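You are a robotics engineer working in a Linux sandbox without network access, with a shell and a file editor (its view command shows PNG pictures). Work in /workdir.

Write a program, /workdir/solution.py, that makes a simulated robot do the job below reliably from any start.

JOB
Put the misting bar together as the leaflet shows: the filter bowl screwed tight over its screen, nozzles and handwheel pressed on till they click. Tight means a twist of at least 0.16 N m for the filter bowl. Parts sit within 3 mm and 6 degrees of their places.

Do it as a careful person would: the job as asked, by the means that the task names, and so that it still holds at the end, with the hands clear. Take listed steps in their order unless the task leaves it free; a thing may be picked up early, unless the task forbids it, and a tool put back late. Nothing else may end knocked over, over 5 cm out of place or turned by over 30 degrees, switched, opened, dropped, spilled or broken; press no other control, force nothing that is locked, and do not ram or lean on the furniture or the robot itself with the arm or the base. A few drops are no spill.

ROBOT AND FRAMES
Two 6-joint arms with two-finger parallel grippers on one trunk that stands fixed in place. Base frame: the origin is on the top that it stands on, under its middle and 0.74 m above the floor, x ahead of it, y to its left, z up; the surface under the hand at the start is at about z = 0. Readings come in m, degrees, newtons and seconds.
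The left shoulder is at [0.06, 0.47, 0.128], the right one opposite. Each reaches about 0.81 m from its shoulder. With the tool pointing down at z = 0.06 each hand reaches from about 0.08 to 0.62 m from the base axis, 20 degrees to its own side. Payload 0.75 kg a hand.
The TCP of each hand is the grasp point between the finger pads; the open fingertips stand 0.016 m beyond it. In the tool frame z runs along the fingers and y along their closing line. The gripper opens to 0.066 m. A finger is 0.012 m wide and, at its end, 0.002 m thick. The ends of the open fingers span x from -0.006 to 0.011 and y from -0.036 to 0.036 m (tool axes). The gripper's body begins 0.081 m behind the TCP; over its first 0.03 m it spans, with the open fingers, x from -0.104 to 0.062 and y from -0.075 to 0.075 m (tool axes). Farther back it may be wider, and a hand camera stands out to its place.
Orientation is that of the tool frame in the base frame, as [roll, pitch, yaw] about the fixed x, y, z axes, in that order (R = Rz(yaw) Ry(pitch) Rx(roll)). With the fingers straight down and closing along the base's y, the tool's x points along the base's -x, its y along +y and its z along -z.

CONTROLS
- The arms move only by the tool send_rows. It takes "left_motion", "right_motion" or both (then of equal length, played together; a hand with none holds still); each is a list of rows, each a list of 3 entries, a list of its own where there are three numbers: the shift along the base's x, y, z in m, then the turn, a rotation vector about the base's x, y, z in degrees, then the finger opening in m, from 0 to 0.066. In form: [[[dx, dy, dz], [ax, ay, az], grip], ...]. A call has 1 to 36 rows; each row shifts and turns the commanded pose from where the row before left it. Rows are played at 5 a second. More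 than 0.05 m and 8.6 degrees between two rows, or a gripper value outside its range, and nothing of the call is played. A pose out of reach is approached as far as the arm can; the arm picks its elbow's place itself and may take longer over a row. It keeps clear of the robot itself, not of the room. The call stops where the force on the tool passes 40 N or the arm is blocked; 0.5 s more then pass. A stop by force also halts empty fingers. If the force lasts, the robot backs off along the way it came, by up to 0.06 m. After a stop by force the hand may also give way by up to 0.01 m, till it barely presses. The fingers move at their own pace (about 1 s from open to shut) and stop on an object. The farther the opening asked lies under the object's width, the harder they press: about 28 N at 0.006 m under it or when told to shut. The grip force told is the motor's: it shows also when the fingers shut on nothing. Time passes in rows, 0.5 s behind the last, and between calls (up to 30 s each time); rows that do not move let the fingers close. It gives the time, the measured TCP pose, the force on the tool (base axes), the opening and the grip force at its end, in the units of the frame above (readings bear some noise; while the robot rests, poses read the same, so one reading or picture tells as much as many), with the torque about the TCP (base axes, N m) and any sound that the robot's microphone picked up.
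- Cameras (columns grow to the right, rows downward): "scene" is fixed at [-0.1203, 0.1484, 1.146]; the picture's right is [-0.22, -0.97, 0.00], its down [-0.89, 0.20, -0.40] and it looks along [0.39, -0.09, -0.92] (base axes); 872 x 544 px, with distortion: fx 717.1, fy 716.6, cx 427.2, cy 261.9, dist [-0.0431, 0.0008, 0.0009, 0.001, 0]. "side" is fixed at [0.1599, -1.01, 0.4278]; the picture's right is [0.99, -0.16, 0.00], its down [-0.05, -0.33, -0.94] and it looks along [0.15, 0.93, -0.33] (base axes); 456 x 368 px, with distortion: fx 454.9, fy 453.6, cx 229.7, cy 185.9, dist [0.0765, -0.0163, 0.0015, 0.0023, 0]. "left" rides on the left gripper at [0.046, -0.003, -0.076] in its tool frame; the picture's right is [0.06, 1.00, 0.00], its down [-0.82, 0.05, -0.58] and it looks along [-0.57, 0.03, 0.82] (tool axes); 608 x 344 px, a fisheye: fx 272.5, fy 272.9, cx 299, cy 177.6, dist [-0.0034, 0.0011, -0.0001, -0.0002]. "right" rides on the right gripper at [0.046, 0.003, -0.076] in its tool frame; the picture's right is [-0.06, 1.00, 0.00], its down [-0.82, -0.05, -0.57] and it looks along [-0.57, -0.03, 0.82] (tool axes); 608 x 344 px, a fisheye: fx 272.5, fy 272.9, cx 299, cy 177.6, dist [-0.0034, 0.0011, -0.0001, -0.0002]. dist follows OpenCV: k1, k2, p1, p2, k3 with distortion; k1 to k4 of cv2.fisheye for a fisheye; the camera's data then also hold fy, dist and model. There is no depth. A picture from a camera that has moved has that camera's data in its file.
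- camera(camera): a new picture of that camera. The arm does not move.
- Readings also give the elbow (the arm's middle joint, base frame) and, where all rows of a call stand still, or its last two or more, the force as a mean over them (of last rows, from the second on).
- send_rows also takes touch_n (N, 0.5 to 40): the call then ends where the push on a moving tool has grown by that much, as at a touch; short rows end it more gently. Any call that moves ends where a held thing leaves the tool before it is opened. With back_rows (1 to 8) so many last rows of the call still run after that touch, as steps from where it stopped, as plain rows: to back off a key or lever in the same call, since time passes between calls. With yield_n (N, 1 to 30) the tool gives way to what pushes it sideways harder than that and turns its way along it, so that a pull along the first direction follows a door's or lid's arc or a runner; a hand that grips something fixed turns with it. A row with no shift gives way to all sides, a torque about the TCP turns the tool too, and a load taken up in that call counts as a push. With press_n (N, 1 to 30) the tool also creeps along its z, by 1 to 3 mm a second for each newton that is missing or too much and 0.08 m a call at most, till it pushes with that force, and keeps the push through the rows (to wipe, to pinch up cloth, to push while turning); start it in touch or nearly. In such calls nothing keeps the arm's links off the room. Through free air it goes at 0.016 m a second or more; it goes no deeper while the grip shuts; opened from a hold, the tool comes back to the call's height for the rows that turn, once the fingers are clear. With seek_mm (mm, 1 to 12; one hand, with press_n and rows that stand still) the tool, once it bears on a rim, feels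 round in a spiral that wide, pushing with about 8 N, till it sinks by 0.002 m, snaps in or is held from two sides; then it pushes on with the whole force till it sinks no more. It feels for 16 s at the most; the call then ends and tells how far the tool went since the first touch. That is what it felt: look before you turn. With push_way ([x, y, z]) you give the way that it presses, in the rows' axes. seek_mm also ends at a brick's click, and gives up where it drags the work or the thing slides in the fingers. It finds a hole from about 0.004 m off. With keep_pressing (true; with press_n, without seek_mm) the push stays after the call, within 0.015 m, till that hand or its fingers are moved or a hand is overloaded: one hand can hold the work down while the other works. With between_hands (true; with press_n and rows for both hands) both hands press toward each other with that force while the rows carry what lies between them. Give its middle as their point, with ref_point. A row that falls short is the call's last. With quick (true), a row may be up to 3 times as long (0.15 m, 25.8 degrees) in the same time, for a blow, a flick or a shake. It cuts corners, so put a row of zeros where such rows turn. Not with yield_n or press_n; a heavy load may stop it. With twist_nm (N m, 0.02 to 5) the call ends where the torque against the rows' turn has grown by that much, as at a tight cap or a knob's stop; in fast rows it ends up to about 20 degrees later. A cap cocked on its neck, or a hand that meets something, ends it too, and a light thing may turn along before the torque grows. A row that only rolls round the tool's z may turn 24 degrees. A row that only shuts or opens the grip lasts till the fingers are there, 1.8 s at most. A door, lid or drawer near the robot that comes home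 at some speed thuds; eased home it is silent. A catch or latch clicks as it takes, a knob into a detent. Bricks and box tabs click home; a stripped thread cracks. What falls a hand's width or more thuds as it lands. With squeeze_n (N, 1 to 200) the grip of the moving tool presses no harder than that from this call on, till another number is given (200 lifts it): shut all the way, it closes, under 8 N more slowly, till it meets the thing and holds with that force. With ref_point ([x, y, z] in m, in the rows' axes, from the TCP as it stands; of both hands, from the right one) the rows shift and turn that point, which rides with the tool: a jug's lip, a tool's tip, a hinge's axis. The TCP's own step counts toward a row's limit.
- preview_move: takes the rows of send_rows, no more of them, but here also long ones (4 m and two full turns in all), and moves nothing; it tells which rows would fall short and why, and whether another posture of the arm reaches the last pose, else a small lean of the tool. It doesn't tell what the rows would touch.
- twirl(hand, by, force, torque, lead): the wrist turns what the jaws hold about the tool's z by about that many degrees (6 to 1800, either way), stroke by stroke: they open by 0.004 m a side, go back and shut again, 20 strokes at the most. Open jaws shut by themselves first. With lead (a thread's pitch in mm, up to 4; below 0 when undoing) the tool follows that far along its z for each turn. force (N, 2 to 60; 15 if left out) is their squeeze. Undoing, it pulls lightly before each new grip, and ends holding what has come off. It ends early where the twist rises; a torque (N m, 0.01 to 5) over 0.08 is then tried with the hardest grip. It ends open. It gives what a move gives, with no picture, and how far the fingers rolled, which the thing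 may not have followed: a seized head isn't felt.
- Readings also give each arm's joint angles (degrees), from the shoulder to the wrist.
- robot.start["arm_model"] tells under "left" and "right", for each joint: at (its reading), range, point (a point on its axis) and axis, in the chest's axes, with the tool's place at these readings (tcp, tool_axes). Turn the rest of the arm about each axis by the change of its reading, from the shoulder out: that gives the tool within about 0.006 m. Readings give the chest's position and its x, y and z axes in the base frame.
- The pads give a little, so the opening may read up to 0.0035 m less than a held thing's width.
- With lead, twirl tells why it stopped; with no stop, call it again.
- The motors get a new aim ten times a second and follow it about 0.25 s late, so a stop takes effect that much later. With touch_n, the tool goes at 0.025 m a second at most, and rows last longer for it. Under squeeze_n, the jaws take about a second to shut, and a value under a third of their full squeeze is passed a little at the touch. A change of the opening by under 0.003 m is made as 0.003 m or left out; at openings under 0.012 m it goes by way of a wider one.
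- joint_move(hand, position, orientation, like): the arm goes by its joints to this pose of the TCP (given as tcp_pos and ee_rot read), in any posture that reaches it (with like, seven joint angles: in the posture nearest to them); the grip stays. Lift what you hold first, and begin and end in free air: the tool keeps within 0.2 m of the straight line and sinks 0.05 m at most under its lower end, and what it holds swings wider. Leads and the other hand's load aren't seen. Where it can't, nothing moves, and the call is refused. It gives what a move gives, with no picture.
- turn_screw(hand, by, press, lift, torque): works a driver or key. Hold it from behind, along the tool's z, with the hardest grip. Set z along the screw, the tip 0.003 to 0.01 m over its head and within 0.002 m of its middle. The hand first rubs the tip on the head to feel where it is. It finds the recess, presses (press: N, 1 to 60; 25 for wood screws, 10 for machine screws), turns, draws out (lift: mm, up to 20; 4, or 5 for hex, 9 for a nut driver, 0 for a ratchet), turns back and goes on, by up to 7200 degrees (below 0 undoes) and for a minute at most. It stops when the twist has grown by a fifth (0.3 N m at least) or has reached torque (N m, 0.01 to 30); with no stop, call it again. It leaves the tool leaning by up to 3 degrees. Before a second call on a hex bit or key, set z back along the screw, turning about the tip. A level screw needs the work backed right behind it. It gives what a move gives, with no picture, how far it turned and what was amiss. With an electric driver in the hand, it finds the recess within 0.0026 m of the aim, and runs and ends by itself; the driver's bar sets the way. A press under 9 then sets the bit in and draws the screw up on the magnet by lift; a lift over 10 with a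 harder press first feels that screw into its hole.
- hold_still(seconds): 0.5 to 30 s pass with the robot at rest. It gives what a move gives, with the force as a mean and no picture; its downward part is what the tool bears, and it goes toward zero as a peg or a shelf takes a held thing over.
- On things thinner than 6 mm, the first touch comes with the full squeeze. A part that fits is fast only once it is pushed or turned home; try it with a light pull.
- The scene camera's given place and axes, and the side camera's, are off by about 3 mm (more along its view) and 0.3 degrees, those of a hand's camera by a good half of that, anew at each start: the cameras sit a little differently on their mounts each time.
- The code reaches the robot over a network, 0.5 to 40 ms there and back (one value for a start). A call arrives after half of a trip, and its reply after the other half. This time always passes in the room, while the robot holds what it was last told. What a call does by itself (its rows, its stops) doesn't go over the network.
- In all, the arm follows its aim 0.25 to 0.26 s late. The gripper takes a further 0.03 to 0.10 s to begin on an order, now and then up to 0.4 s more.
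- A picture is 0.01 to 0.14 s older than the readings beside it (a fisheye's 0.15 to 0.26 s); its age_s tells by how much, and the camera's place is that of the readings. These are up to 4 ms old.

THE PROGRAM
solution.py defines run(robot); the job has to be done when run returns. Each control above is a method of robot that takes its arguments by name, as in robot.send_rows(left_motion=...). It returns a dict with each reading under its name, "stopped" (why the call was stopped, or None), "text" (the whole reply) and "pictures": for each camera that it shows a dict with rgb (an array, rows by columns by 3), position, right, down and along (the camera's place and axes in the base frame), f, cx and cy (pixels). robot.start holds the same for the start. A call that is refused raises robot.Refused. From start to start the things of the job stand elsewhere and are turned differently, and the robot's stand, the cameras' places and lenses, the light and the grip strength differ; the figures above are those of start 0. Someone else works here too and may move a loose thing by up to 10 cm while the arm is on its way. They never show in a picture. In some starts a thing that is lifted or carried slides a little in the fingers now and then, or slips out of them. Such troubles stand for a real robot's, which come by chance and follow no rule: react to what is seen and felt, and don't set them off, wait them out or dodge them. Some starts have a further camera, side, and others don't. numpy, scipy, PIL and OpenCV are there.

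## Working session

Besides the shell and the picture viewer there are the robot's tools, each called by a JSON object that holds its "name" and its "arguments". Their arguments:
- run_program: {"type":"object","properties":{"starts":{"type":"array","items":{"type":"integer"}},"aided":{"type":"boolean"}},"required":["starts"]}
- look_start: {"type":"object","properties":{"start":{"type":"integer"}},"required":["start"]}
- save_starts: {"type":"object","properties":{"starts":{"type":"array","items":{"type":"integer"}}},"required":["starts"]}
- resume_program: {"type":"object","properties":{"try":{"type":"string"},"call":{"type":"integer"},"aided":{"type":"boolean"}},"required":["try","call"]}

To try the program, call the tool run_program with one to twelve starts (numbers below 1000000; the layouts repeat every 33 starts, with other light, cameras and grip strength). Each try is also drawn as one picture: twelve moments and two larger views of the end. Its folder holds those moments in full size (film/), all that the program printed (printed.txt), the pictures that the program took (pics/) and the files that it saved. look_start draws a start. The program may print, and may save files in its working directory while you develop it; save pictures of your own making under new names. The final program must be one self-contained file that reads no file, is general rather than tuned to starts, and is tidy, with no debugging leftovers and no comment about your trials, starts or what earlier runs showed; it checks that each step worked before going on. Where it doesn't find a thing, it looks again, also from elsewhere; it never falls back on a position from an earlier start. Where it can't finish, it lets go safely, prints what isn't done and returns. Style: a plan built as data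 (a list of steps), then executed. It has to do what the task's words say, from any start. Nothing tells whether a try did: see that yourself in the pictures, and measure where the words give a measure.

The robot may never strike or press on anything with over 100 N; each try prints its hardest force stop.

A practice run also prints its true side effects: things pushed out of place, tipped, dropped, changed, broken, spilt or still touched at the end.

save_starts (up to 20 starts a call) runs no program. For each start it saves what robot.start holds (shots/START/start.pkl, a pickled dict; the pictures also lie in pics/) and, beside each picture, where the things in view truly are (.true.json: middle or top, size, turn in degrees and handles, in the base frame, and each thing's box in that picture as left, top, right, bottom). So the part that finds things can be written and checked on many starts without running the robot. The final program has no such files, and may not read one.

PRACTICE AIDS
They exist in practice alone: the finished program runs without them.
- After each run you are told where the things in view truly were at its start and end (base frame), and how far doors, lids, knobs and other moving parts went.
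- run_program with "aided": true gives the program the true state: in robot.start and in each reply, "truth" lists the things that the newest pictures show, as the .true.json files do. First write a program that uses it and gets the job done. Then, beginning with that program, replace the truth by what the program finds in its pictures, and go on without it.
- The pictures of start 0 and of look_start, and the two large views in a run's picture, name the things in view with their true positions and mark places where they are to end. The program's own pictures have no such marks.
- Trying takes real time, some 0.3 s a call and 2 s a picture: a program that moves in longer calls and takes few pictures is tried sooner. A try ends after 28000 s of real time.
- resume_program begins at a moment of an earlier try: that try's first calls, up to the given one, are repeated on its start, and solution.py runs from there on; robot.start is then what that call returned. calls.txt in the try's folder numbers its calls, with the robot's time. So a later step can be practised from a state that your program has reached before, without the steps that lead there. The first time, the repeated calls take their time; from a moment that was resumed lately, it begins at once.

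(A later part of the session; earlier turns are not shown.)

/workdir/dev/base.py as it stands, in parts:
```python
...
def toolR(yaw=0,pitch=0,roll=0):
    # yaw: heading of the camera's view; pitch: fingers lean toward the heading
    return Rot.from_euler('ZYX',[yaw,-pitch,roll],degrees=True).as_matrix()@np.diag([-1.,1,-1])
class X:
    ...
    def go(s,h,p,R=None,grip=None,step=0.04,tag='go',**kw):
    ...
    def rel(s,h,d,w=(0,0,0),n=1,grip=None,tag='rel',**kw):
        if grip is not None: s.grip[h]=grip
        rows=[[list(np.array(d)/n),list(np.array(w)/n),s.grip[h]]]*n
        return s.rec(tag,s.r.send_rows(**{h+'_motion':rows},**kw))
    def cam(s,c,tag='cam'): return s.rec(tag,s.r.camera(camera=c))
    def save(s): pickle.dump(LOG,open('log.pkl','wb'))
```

View /workdir/dev/a.png

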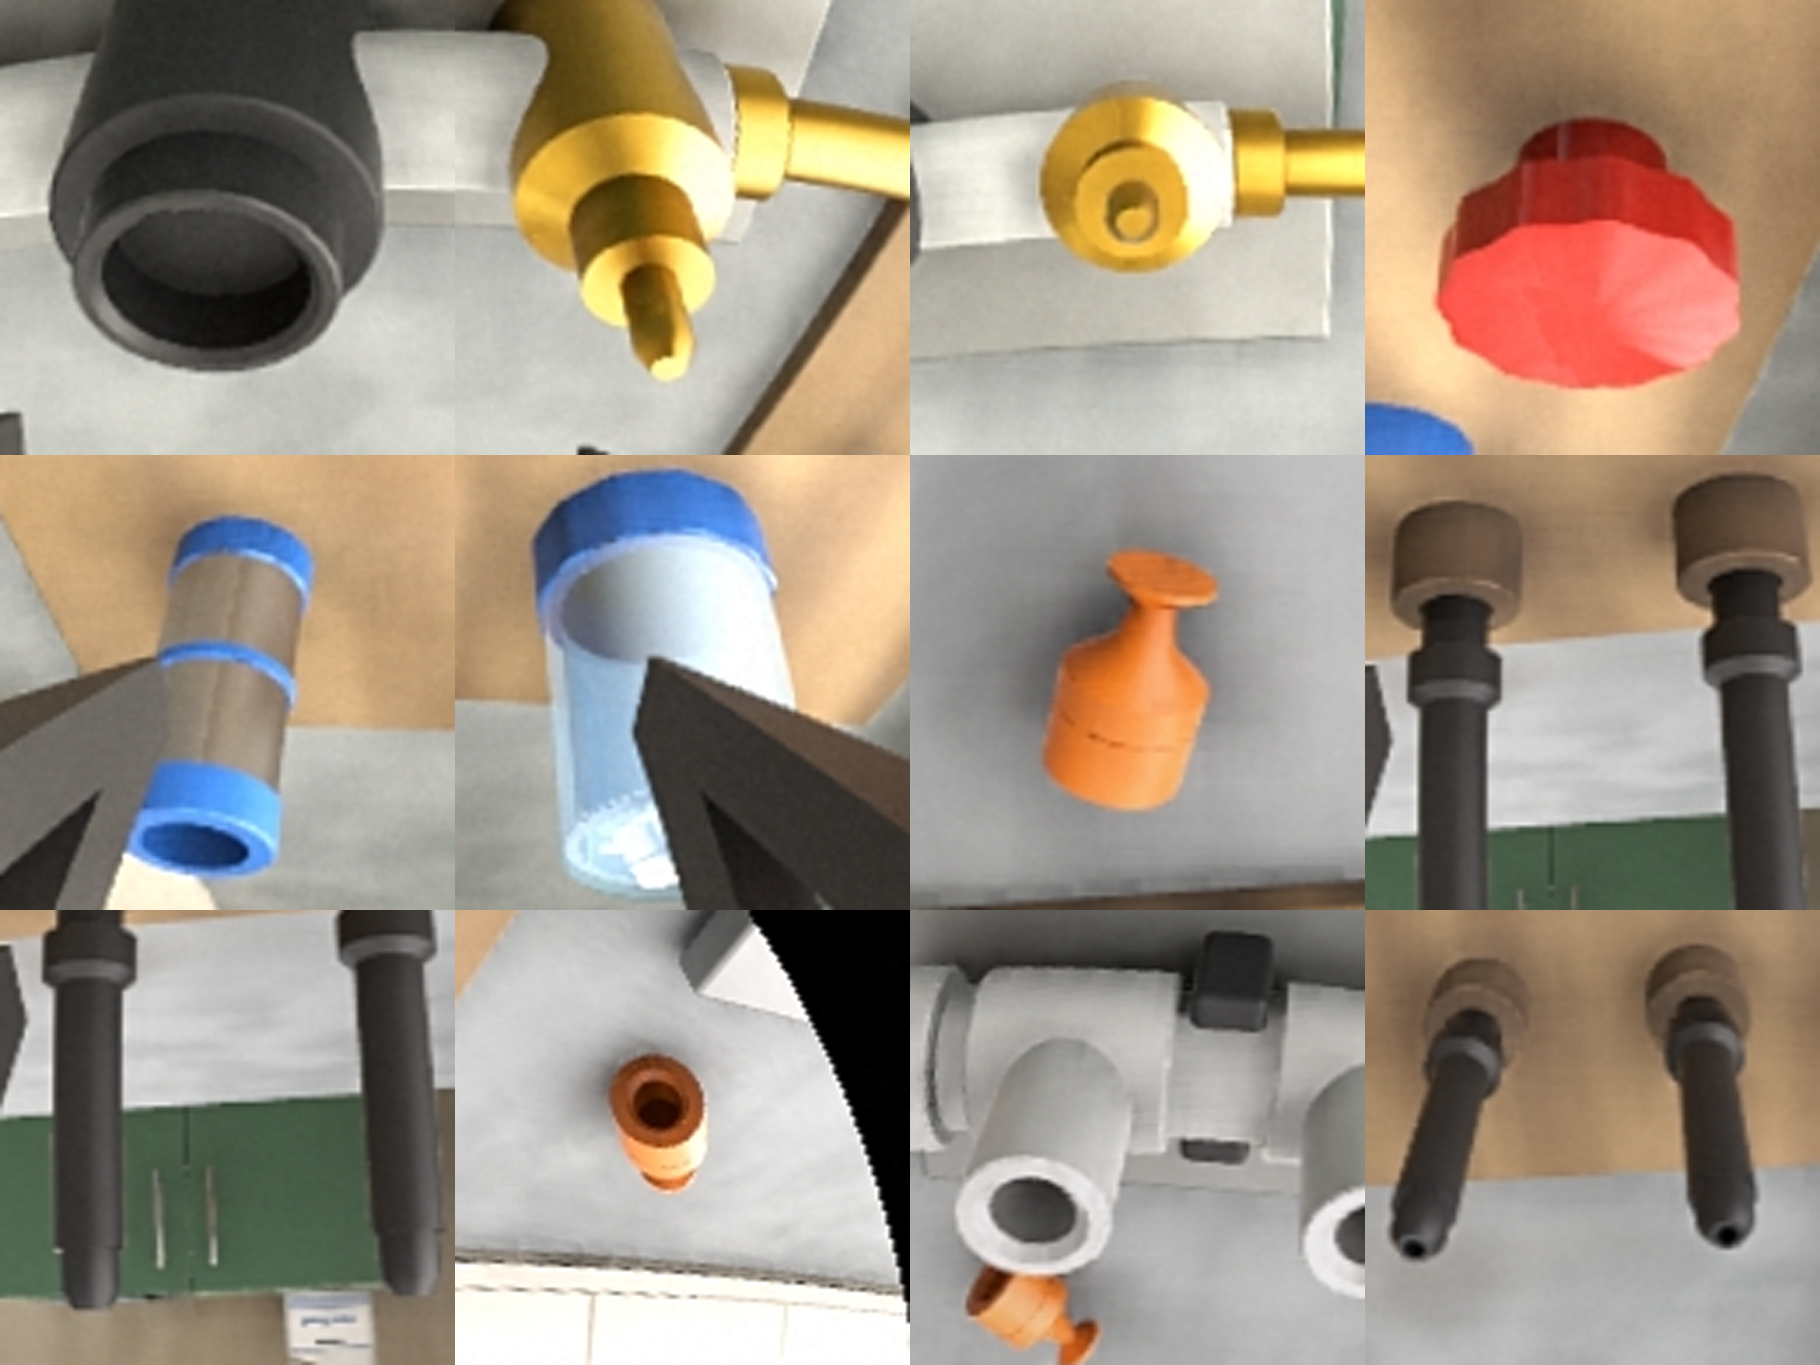

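View /workdir/runs/003_start0/film.png

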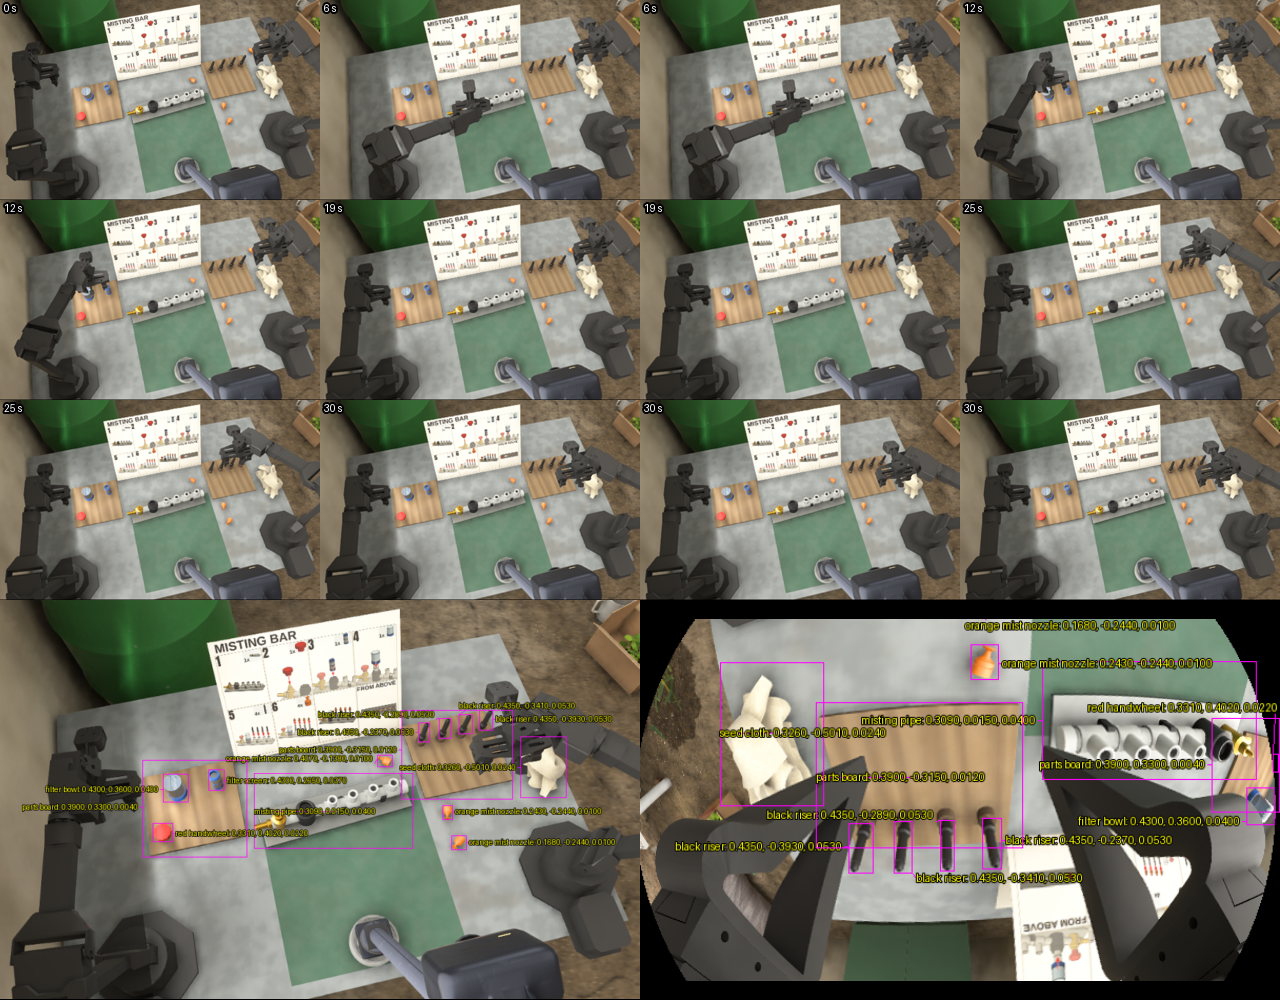

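```bash
cd /workdir/dev; cat > geo0.py <<'EOF'
import numpy as np, cv2, pickle
from scipy.spatial.transform import Rotation as Rot
from scipy.optimize import least_squares
def proj(p,Xc):
    d=p['dist']; x,y,z=Xc[...,0],Xc[...,1],Xc[...,2]
    if p['model']=='fisheye':
        r=np.hypot(x,y)+1e-12; t=np.arctan2(r,z); t2=t*t
        s=t*(1+t2*(d[0]+t2*(d[1]+t2*(d[2]+t2*d[3]))))/r
        u,v=x*s,y*s
    else:
        x=x/z;y=y/z;r2=x*x+y*y;k=1+r2*(d[0]+r2*(d[1]+r2*d[4]))
        u=x*k+2*d[2]*x*y+d[3]*(r2+2*x*x); v=y*k+d[2]*(r2+2*y*y)+2*d[3]*x*y
    return np.stack([p['f']*u+p['cx'],p['fy']*v+p['cy']],-1)
def Rc(p): return np.stack([p['right'],p['down'],p['along']],1)
L=pickle.load(open('../runs/003_start0/log.pkl','rb'))
P=[p for d in L[1:] for p in d['pictures'].values()]
S=L[0]['pictures']['scene']
yaw=np.radians(-86); Rp=Rot.from_euler('z',yaw).as_matrix(); tp=np.array([.309,.015,0])
# features in the pipe frame
names=['stem','head','s0','s1','s2','s3','pa','pb','pc','pd']
X0=np.array([[-.125,0,.08],[-.07,0,.06],[-.01,0,.06],[.04,0,.06],[.09,0,.06],[.14,0,.06],[-.17,.045,.005],[-.17,-.045,.005],[.17,-.045,.005],[.17,.045,.005]])
def sc(u,v): return (180+(u+.5)/3-.5,130+(v+.5)/3-.5)
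obs=[(S,dict(stem=sc(599,484),head=sc(710,460),s0=sc(818,428),s1=sc(903,403),s2=sc(985,380),s3=sc(1068,357),pa=sc(513,478),pb=sc(551,620),pc=sc(1143,451),pd=sc(1093,320)))]
def g(i,**k): obs.append((P[i],{n:(u%608,v%344) for n,(u,v) in k.items()}))
g(1,stem=(912,62),head=(808,67),s0=(722,89),s1=(679,100),s2=(648,112),s3=(625,122),pa=(967,95))
g(2,stem=(1625,104),head=(1485,80),s0=(1368,98),s1=(1307,106),s2=(1267,116),s3=(1240,125))
g(3,stem=(526,399),head=(408,400),s0=(297,438),s1=(227,464),pc=(100,440))
g(5,stem=(1433,441),head=(1367,449),s0=(1309,467),s1=(1280,474),s2=(1256,484),s3=(1238,493),pa=(1509,452),pb=(1496,357))
g(15,stem=(583,769),head=(531,764),s0=(482,761),s1=(420,760),s2=(346,763),s3=(266,770),pc=(218,710),pd=(239,808))
g(16,stem=(1158,836),head=(1117,815),s0=(1064,806),s1=(1000,794),s2=(912,781),s3=(815,773))
def res(v):
    X=X0.copy(); X[:6,0]=v[:6]; X[0,2]=.08; X[1,2]=v[6]; X[2:6,2]=v[7]; X[6:8,0]=v[8]; X[8:,0]=v[9]; X[6:,2]=v[10]
    r=[]
    for i,(p,o) in enumerate(obs):
        e=v[11+6*i:17+6*i]; R=Rot.from_rotvec(e[:3]).as_matrix()@Rc(p); t=p['position']+e[3:]
        idx=[names.index(n) for n in o]
        r+=list((proj(p,(X[idx]@Rp.T+tp-t)@R)-np.array(list(o.values()))).ravel())
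        r+=list(e[:3]/(.005 if i==0 else .06))+list(e[3:]/(.003 if i==0 else .01))
    return np.array(r)
v=least_squares(res,np.r_[X0[:6,0],.06,.06,-.17,.17,.005,np.zeros(6*len(obs))],x_scale=.01)
print(np.round(v.x[:11]*1000,1),np.sqrt(np.mean(v.fun**2)))
E=v.x[11:].reshape(-1,6); print(np.round(np.c_[np.degrees(E[:,:3]),E[:,3:]*1000],1))
EOF
python3 geo0.py
```

```text
[-121.2  -59.7    1.8   49.2   98.1  146.2   66.3   71.6 -164.1  186.1
   11.3] 0.896796114178297
[[  0.1   0.    0.2  -1.    1.6   1.2]
 [ -0.9  -1.9  -3.   -5.    5.7  14. ]
 [ -0.2   2.9  -2.7  -6.4  -2.2   5.1]
 [ -0.6  -4.9  -3.6 -14.7   5.2  -1.8]
 [ -1.5  -2.   -5.   -7.1  -6.    3.7]
 [  0.6   0.2  -0.2   1.4 -20.   10.3]
 [  0.1   1.9  -2.5  -4.8  -3.6   9. ]]
```

```bash
cd /workdir/dev; cat > core.py <<'EOF'
import cv2
import numpy as np
from scipy.spatial.transform import Rotation

MM = 0.001
UP = np.array([0.0, 0.0, 1.0])


def unit(v):
    v = np.asarray(v, float)
    return v / np.maximum(np.linalg.norm(v, axis=-1, keepdims=True), 1e-12)


def turn(w):
    return Rotation.from_rotvec(w).as_matrix()


def rotvec(R):
    return Rotation.from_matrix(R).as_rotvec()


def pose(R=np.eye(3), p=(0, 0, 0)):
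    T = np.eye(4)
    T[:3, :3], T[:3, 3] = R, p
    return T


def inv(T):
    return pose(T[:3, :3].T, -T[:3, :3].T @ T[:3, 3])


def apply(T, X):
    return np.asarray(X, float) @ T[:3, :3].T + T[:3, 3]


def nudge(v):
    """The pose that turns by v[:3] and shifts by v[3:]."""
    return pose(turn(v[:3]), v[3:])


def gap(A, B):
    """The six numbers v with A @ nudge(v) = B."""
    D = inv(A) @ B
    return np.r_[rotvec(D[:3, :3]), D[:3, 3]]


class View:
    """A picture with its lens; points are given in the camera's frame."""

    def __init__(self, pic):
        self.rgb = np.ascontiguousarray(pic["rgb"])
        self.h, self.w = self.rgb.shape[:2]
        self.f = np.array([pic["f"], pic.get("fy", pic["f"])])
        self.c = np.array([pic["cx"], pic["cy"]])
        self.dist = np.r_[pic.get("dist", ()), np.zeros(5)]
        self.fisheye = pic.get("model") == "fisheye"
        axes = np.stack([pic["right"], pic["down"], pic["along"]], 1)
        self.given = pose(Rotation.from_matrix(axes).as_matrix(), pic["position"])
        self.img = self.rgb.astype(np.float32)

    def project(self, X):
        d = self.dist
        x, y, z = X[..., 0], X[..., 1], X[..., 2]
        if self.fisheye:
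            r = np.hypot(x, y) + 1e-12
            t = np.arctan2(r, z)
            q = t * t
            s = t * (1 + q * (d[0] + q * (d[1] + q * (d[2] + q * d[3])))) / r
            u, v = x * s, y * s
        else:
            z = np.maximum(z, 1e-3)
            x, y = x / z, y / z
            q = np.minimum(x * x + y * y, 2.0)
            s = 1 + q * (d[0] + q * (d[1] + q * d[4]))
            u = x * s + 2 * d[2] * x * y + d[3] * (q + 2 * x * x)
            v = y * s + d[2] * (q + 2 * y * y) + 2 * d[3] * x * y
        return np.stack([u, v], -1) * self.f + self.c

    def rays(self, uv):
        want = np.asarray(uv, float)
        aim = (want - self.c) / self.f
        for _ in range(4):
            if self.fisheye:
                t = np.linalg.norm(aim, axis=-1, keepdims=True) + 1e-12
                D = np.concatenate([aim * np.sin(t) / t, np.cos(t)], -1)
            else:
                D = unit(np.concatenate([aim, np.ones_like(aim[..., :1])], -1))
            aim = aim + (want - self.project(D)) / self.f
        return D


def sample(img, uv):
    """Bilinear look-up of an image at pixel places of any shape."""
    flat = uv.reshape(-1, 2).astype(np.float32)
    n = len(flat)
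    grid = np.zeros((n // 1024 + 1, 1024, 2), np.float32)
    grid.reshape(-1, 2)[:n] = flat
    out = cv2.remap(img, grid, None, cv2.INTER_LINEAR, borderMode=cv2.BORDER_CONSTANT)
    return out.reshape((-1,) + img.shape[2:])[:n].reshape(uv.shape[:-1] + img.shape[2:])


class Lathe:
    """A solid of revolution about its frame's z. The profile, (radius, height, colour of the next stretch) in mm,
    runs up the outside from the foot."""

    def __init__(self, profile, frame=np.eye(4), creases=None):
        self.r = np.array([p[0] for p in profile]) * MM
        self.z = np.array([p[1] for p in profile]) * MM
        self.colour = np.array([p[2] for p in profile[:-1]])
        self.frame = frame
        along = unit(np.stack([np.diff(self.r), np.diff(self.z)], 1))
        self.normal = np.stack([along[:, 1], -along[:, 0]], 1)
        self.creases = [i for i in range(len(self.r)) if self.r[i] > 0] if creases is None else creases

    def hit(self, eye, D):
        """Distance, colour and normal where rays from the eye first meet the solid."""
        R = self.frame[:3, :3]
        e, d = (eye - self.frame[:3, 3]) @ R, D @ R
        dist, colour, normal = np.full(len(D), np.inf), np.zeros(len(D), int), np.zeros((len(D), 3))
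        mid = np.array([0, 0, (self.z.min() + self.z.max()) / 2]) - e
        near = np.flatnonzero(mid @ mid - (d @ mid) ** 2 < self.r.max() ** 2 + np.ptp(self.z) ** 2 / 4)
        if not len(near):
            return dist, colour, normal
        d = d[near]
        dz = np.diff(self.z)
        dz = np.where(np.abs(dz) < 1e-5, 1e-5, dz)
        k = np.diff(self.r) / dz
        m = self.r[:-1] + k * (e[2] - self.z[:-1])
        a = (d[:, :2] ** 2).sum(1)[:, None] - (k * d[:, 2:]) ** 2
        b = (d[:, :2] @ e[:2])[:, None] - m * k * d[:, 2:]
        root = b * b - a * (e[:2] @ e[:2] - m * m)
        a = np.where(np.abs(a) < 1e-14, 1e-14, a)
        t = (-b[..., None] + np.sqrt(np.maximum(root, 0))[..., None] * [-1, 1]) / a[..., None]
        part = (e[2] + t * d[:, 2, None, None] - self.z[:-1, None]) / dz[:, None]
        t = np.where((root[..., None] > 0) & (part >= 0) & (part <= 1) & (t > 0), t, np.inf).min(2)
        seg = t.argmin(1)
        dist[near], colour[near] = t.min(1), self.colour[seg]
        radial = unit(e[:2] + d[:, :2] * np.minimum(dist[near], 9)[:, None])
        normal[near] = np.c_[radial * self.normal[seg, :1], self.normal[seg, 1]] @ R.T
        return dist, colour, normal

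    def edges(self, eye, step):
        """Points and tangents along the creases and the outline seen from the eye."""
        e = apply(inv(self.frame), eye)
        base, far = np.arctan2(e[1], e[0]), np.hypot(e[0], e[1]) + 1e-9
        P, T = [], []
        for i in self.creases:
            n = max(8, int(2 * np.pi * round(self.r[i], 3) / step))
            a = base + (np.arange(n) + 0.5) * 2 * np.pi / n
            P.append(np.stack([self.r[i] * np.cos(a), self.r[i] * np.sin(a), np.full(n, self.z[i])], 1))
            T.append(np.stack([-np.sin(a), np.cos(a), np.zeros(n)], 1))
        for i, (nr, nz) in enumerate(self.normal):
            cos = (self.r[i] - nz / nr * (e[2] - self.z[i])) / far if nr > 0.2 else 2
            if abs(cos) < 1:
                n = max(1, int(np.hypot(self.r[i + 1] - self.r[i], self.z[i + 1] - self.z[i]) / step))
                for a in base + np.arccos(cos) * np.array([-1, 1]):
                    ends = np.stack([self.r[i:i + 2] * np.cos(a), self.r[i:i + 2] * np.sin(a), self.z[i:i + 2]], 1)
                    P.append(ends[0] + (np.arange(n)[:, None] + 0.5) / n * (ends[1] - ends[0]))
                    T.append(np.tile(unit(ends[1] - ends[0]), (n, 1)))
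        if not P:
            return np.zeros((0, 3)), np.zeros((0, 3))
        return apply(self.frame, np.vstack(P)), np.vstack(T) @ self.frame[:3, :3].T


class Block:
    """A box between two corners (mm); only the rim of its top counts as edges."""

    def __init__(self, lo, hi, colour, rim=True):
        self.lo, self.hi, self.colour, self.rim = np.array(lo) * MM, np.array(hi) * MM, colour, rim

    def hit(self, eye, D):
        D = np.where(np.abs(D) < 1e-12, 1e-12, D)
        t = np.sort([(self.lo - eye) / D, (self.hi - eye) / D], 0)
        enter, leave = t[0].max(1), t[1].min(1)
        normal = -np.eye(3)[t[0].argmax(1)] * np.sign(D)
        return np.where((enter < leave) & (enter > 0), enter, np.inf), np.full(len(D), self.colour), normal

    def edges(self, eye, step):
        (x0, y0, _), (x1, y1, z) = self.lo, self.hi
        corners = np.array([[x0, y0, z], [x1, y0, z], [x1, y1, z], [x0, y1, z], [x0, y0, z]])
        P, T = [np.zeros((0, 3))], [np.zeros((0, 3))]
        for a, b in zip(corners, corners[1:]) if self.rim else ():
            n = max(1, int(np.linalg.norm(b - a) / step / 2))
            P.append(a + (np.arange(n)[:, None] + 0.5) / n * (b - a))
            T.append(np.tile(unit(b - a), (n, 1)))
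        return np.vstack(P), np.vstack(T)


def cast(solids, eye, D):
    """Distance, colour, normal and solid's number at the first hit of each ray."""
    dist, colour = np.full(len(D), np.inf), np.zeros(len(D), int)
    normal, which = np.zeros((len(D), 3)), np.full(len(D), -1)
    for i, solid in enumerate(solids):
        t, c, n = solid.hit(eye, D)
        k = t < dist
        dist[k], colour[k], normal[k], which[k] = t[k], c[k], n[k], i
    return dist, colour, normal, which
EOF
cat > m0.py <<'EOF'
from core import *
NONE,WHITE,BLACK,BRASS,GREY,RED,ORANGE,BLUE,CLEAR,BROWN,HOLE=range(11)
def at(x,y=0,z=0): return pose(p=np.array([x,y,z])*MM)
def lying(z): return pose(turn([0,np.pi/2,0]),[0,0,z*MM])
G=dict(stem=-121.2,head=-59.7,s0=2,sp=48,zs=66,rs=11.5,rc=7.5,zc=1.,rh=6.3,zp=26,pz=5,p0=-164,p1=182.5,pw=45,
  hr=22,hz=50,hr2=20.5,hz2=52,nr=17.5,nz=62,ni=14,nf=50, vr=14,vz=46,vr2=7.5,vz2=54,vz3=66,sr=3.5,sz=76,sr2=2,
  pr=13,tr=15.5,tl=16,b0=-182.5,br=6,b1=-148,br2=9,b2=-139,c0=166,c1=180,cr=16)
def pipe(g):
    g=type('G',(),g)
    S=[Block([g.p0,-g.pw,0],[g.p1,g.pw,g.pz],GREY)]
    S.append(Lathe([(g.vr,g.pz,BRASS),(g.vr,g.vz,BRASS),(g.vr2,g.vz2,BRASS),(g.vr2,g.vz3,BRASS),(g.sr,g.vz3,BRASS),(g.sr,g.sz,BRASS),(g.sr2,80,BRASS),(0,80,0)],at(g.stem)))
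    S.append(Lathe([(g.hr,g.pz,BLACK),(g.hr,g.hz,BLACK),(g.hr2,g.hz2,BLACK),(g.nr,g.hz2,BLACK),(g.nr,g.nz,BLACK),(g.ni,g.nz,BLACK),(g.ni,g.nf,BLACK),(0,g.nf,0)],at(g.head),[0,1,4,5]))
    for i in range(4):
        x=g.s0+g.sp*i
        S.append(Lathe([(g.rs,g.zp,WHITE),(g.rs,g.zs,WHITE),(g.rc,g.zs,WHITE),(g.rh,g.zs-g.zc,HOLE),(g.rh,g.zs-20,HOLE),(0,g.zs-20,0)],at(x),[1,3]))
        S.append(Lathe([(0,x-g.tl,WHITE),(g.tr,x-g.tl,WHITE),(g.tr,x+g.tl,WHITE),(0,x+g.tl,0)],lying(g.zp)))
    S.append(Lathe([(0,g.b0,BRASS),(g.br,g.b0,BRASS),(g.br,g.b1,BRASS),(g.br2,g.b1,BRASS),(g.br2,g.b2,WHITE),(g.pr,g.b2,WHITE),(g.pr,g.c0,WHITE),(g.cr,g.c0,WHITE),(g.cr,g.c1,WHITE),(0,g.c1,0)],lying(g.zp)))
    return S
def edges(S,view,T,step=0.003):
    eye=inv(T)[:3,3]
    E=[s.edges(eye,step) for s in S]
    P=np.vstack([e[0] for e in E]); D=np.vstack([e[1] for e in E])
    d=np.linalg.norm(P-eye,axis=1)
    t=cast(S,eye,unit(P-eye))[0]
    return P,D,t>d-0.001
def overlay(view,T,S,s=3,step=0.0015):
    P,D,ok=edges(S,view,T,step)
    uv=view.project(apply(T,P[ok]))
    im=cv2.resize(view.rgb[:,:,::-1],None,fx=s,fy=s,interpolation=cv2.INTER_CUBIC)
    for u,v in (uv+.5)*s-.5: cv2.circle(im,(int(round(u)),int(round(v))),1,(0,0,255),-1)
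    return im
EOF
cat >> geo0.py <<'EOF'
import m0
from core import *
Ts=[]
for i,(p,o) in enumerate(obs):
    e=E[i]; Ts.append((p,inv(pose(turn(e[:3])@Rc(p),p['position']+e[3:]))@pose(Rp,tp)))
pickle.dump(Ts,open('T0.pkl','wb'))
S=m0.pipe(m0.G)
cv2.imwrite('a.png',np.vstack([m0.overlay(View(Ts[k][0]),Ts[k][1],S)[:450] for k in (1,2,6)]))
EOF
python3 geo0.py >/dev/null
```

```text
(no output)
```

View /workdir/dev/a.png

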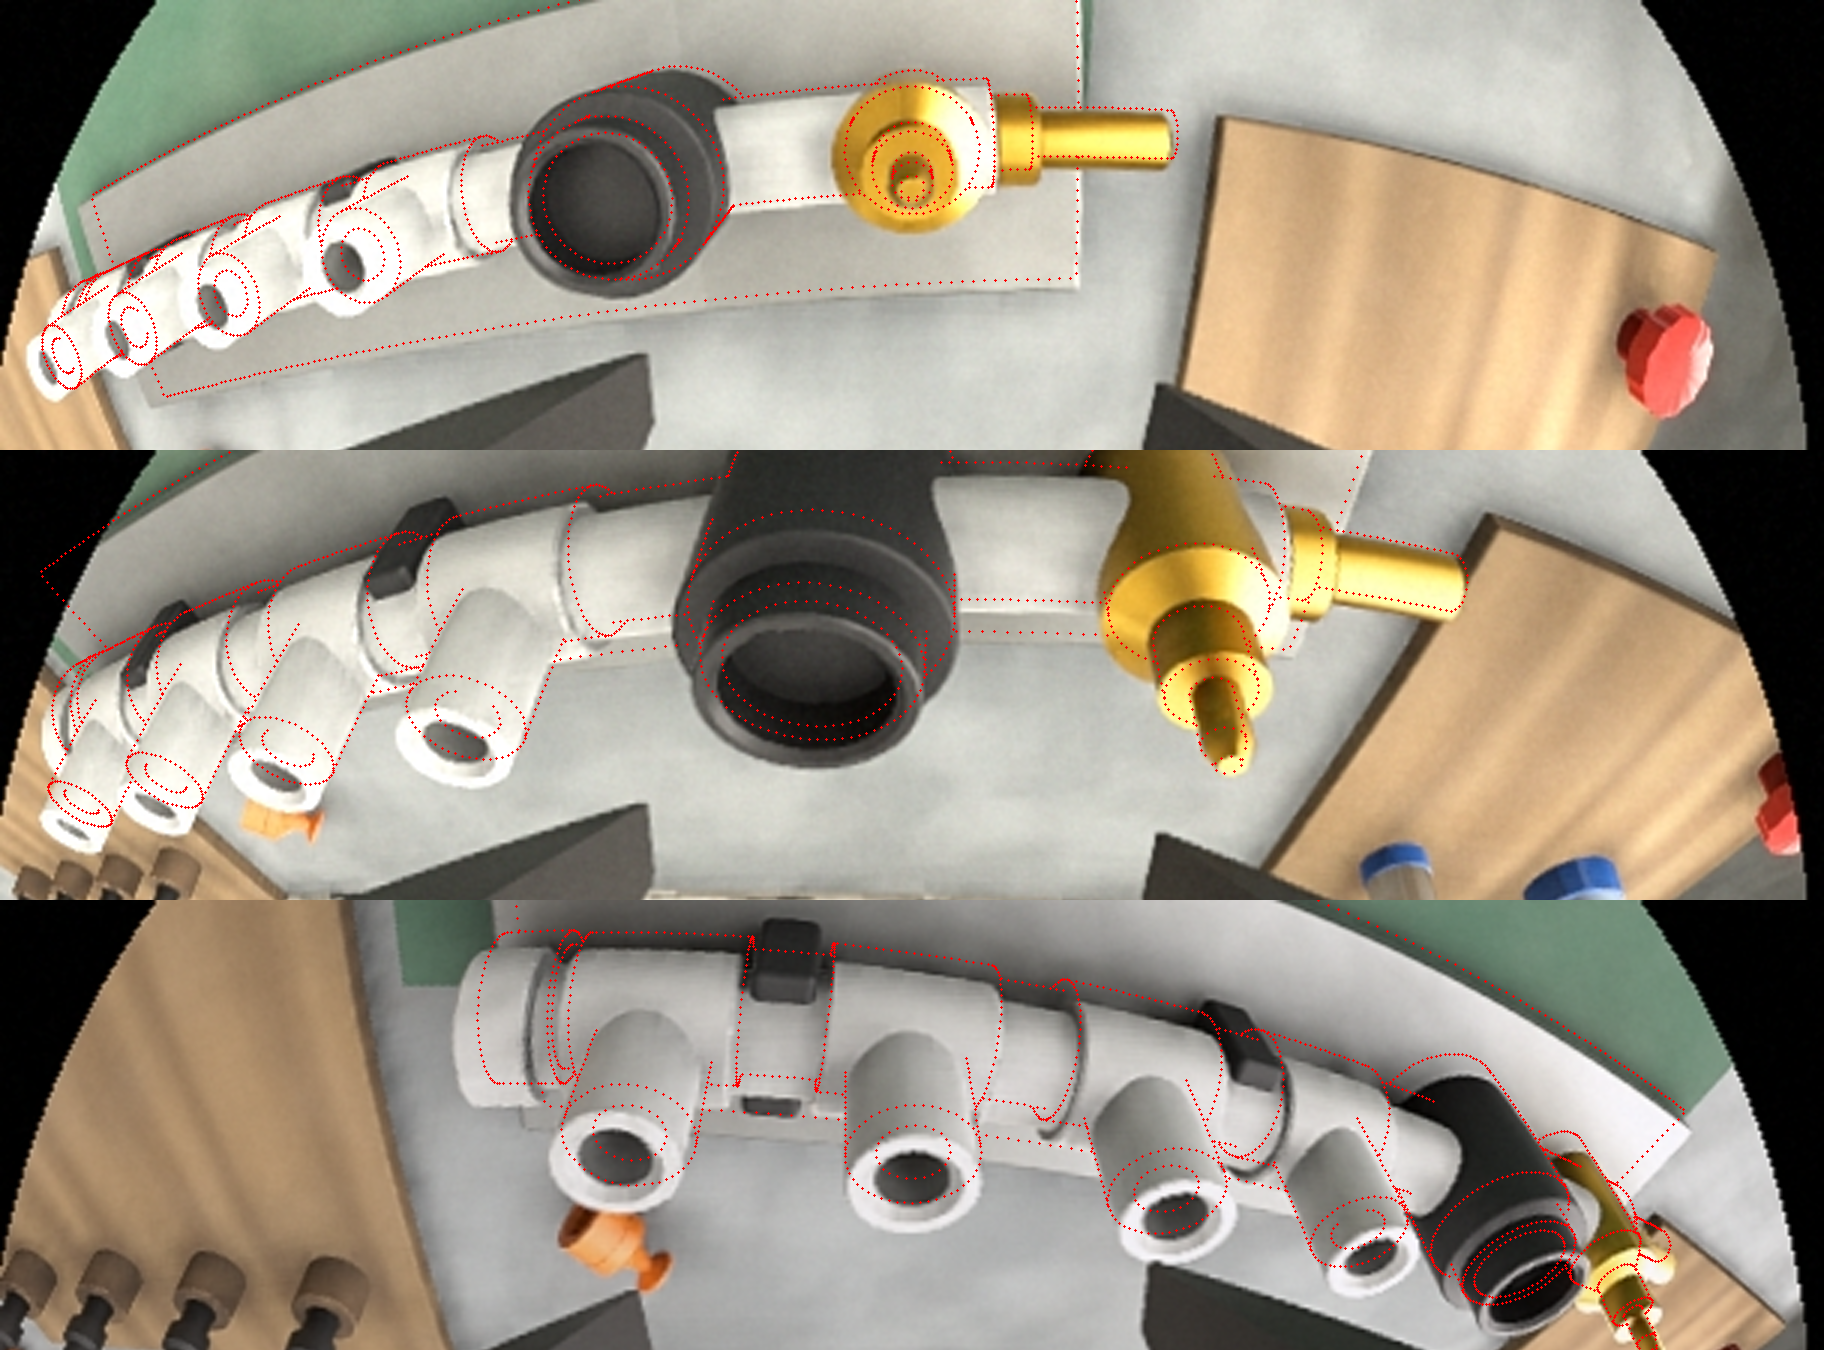

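```bash
cd /workdir; python3 -c "
import pickle,numpy as np
for i in range(0,33,3):
    s=pickle.load(open(f'shots/{i}/start.pkl','rb'))
    p=s['pictures']['left']; q=s['pictures']['right']
    print(i,s['chest position'],s['chest axes'][0],s['arm_model']['left']['point'][1],p['f'],p['cx'],p['cy'],p['dist'],q['f'],q['cx'],p['rgb'].shape, s['left_opening'])
"
cat dev/base.py > solution.py; cat >> solution.py <<'EOF'
def run(robot):
    x=X(robot)
    rng=np.random.default_rng(int(abs(robot.start['left_tcp_pos'][1]*1e4)))
    T={t['name']:t for t in robot.start['truth']}
    c=np.array(T['misting pipe']['centre'])
    boards=[np.array(t['centre']) for t in robot.start['truth'] if t['name']=='parts board']
    x.go('left',[0.3,0.42,0.25],toolR(0)); x.go('right',[0.3,-0.42,0.25],toolR(0))
    x.cam('scene')
    for h,s in (('left',1),('right',-1)):
        b=[v for v in boards if v[1]*s>0][0]
        poses=[]
        for k in range(14):
            yaw=rng.uniform(-40,40)-s*30; pitch=rng.uniform(-15,35)
            if k in (4,9): yaw=rng.uniform(120,170)*-s; pitch=rng.uniform(-20,10)
            if k in (5,):yaw=s*rng.uniform(40,80); pitch=0
            if k>=12: pitch=rng.uniform(40,60)
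            R=toolR(yaw,pitch,rng.uniform(-8,8))
            tgt=c+[0,rng.uniform(-0.02,0.12)*s,0.01]
            d=R@np.array([-np.sin(.35),0,np.cos(.35)])
            dist=rng.uniform(0.17,0.26)
            p=tgt-d*dist-R@[0.046,0,-0.076]; p[2]=max(p[2],0.13)
            poses.append((p,R))
        for k in range(6):
            R=toolR(rng.uniform(-60,60),rng.uniform(-10,20),rng.uniform(-8,8))
            p=b+[rng.uniform(-.04,.06),rng.uniform(-.05,.05),0]; p[2]=rng.uniform(.15,.22)
            poses.append((p,R))
        for k,(p,R) in enumerate(poses):
            p0,R0=x.pose(h)
            if np.linalg.norm(Rot.from_matrix(R@R0.T).as_rotvec(degrees=True))>100:
                x.go(h,(p0+p)/2*[1,1,0]+[0,0,.18],toolR(-s*50))
            r=x.go(h,p,R,grip=0.066); x.rel(h,[0,0,0]); x.cam(h,'pipe' if k<14 else 'board')
        x.go(h,[0.12,0.2*s,0.18],toolR(0,-10))
        if int(robot.start['pictures']['scene']['f'])==717:
          for g in (0.066,0.05,0.04,0.03,0.02,0.012,0.0):
            x.rel(h,[0,0,0],n=5,grip=g); x.cam(h,'finger')
        x.go(h,[0.3,0.42*s,0.25],toolR(0),grip=0.066)
    x.save()
EOF
```

```text
0 [0.0, 0.0002, 0.128] [1.0, -0.0004, 0.0] [0.06, 0.47, 0.0] 272.5 299.0 177.6 [-0.0034  0.0011 -0.0001 -0.0002] 272.5 299.0 (344, 608, 3) 0.0661
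3 [-0.0, -0.0001, 0.128] [1.0, -0.0004, 0.0] [0.06, 0.47, 0.0] 272.5 299.0 177.6 [-0.0034  0.0011 -0.0001 -0.0002] 272.5 299.0 (344, 608, 3) 0.066
6 [0.0, 0.0001, 0.1279] [1.0, -0.0004, 0.0] [0.06, 0.47, 0.0] 272.5 299.0 177.6 [-0.0034  0.0011 -0.0001 -0.0002] 272.5 299.0 (344, 608, 3) 0.066
9 [0.0, 0.0001, 0.128] [1.0, -0.0004, 0.0] [0.06, 0.47, 0.0] 272.5 299.0 177.6 [-0.0034  0.0011 -0.0001 -0.0002] 272.5 299.0 (344, 608, 3) 0.0661
12 [0.0001, 0.0001, 0.1282] [1.0, -0.0004, 0.0] [0.06, 0.47, 0.0] 272.5 299.0 177.6 [-0.0034  0.0011 -0.0001 -0.0002] 272.5 299.0 (344, 608, 3) 0.066
15 [-0.0, -0.0001, 0.1281] [1.0, -0.0004, 0.0] [0.06, 0.47, 0.0] 272.5 299.0 177.6 [-0.0034  0.0011 -0.0001 -0.0002] 272.5 299.0 (344, 608, 3) 0.0659
18 [0.0002, -0.0, 0.1278] [1.0, 0.0, 0.0] [0.06, 0.47, 0.0] 272.5 299.0 177.6 [-0.0034  0.0011 -0.0001 -0.0002] 272.5 299.0 (344, 608, 3) 0.066
21 [-0.0, 0.0001, 0.1281] [1.0, -0.0004, 0.0] [0.06, 0.47, 0.0] 272.5 299.0 177.6 [-0.0034  0.0011 -0.0001 -0.0002] 272.5 299.0 (344, 608, 3) 0.0659
24 [-0.0, -0.0001, 0.1281] [1.0, -0.0004, 0.0] [0.06, 0.47, 0.0] 272.5 299.0 177.6 [-0.0034  0.0011 -0.0001 -0.0002] 272.5 299.0 (344, 608, 3) 0.066
27 [0.0001, -0.0001, 0.1281] [1.0, -0.0004, 0.0] [0.06, 0.47, 0.0] 272.5 299.0 177.6 [-0.0034  0.0011 -0.0001 -0.0002] 272.5 299.0 (344, 608, 3) 0.066
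30 [-0.0, 0.0, 0.1281] [1.0, 0.0, 0.0] [0.06, 0.47, 0.0] 272.5 299.0 177.6 [-0.0034  0.0011 -0.0001 -0.0002] 272.5 299.0 (344, 608, 3) 0.0661
```

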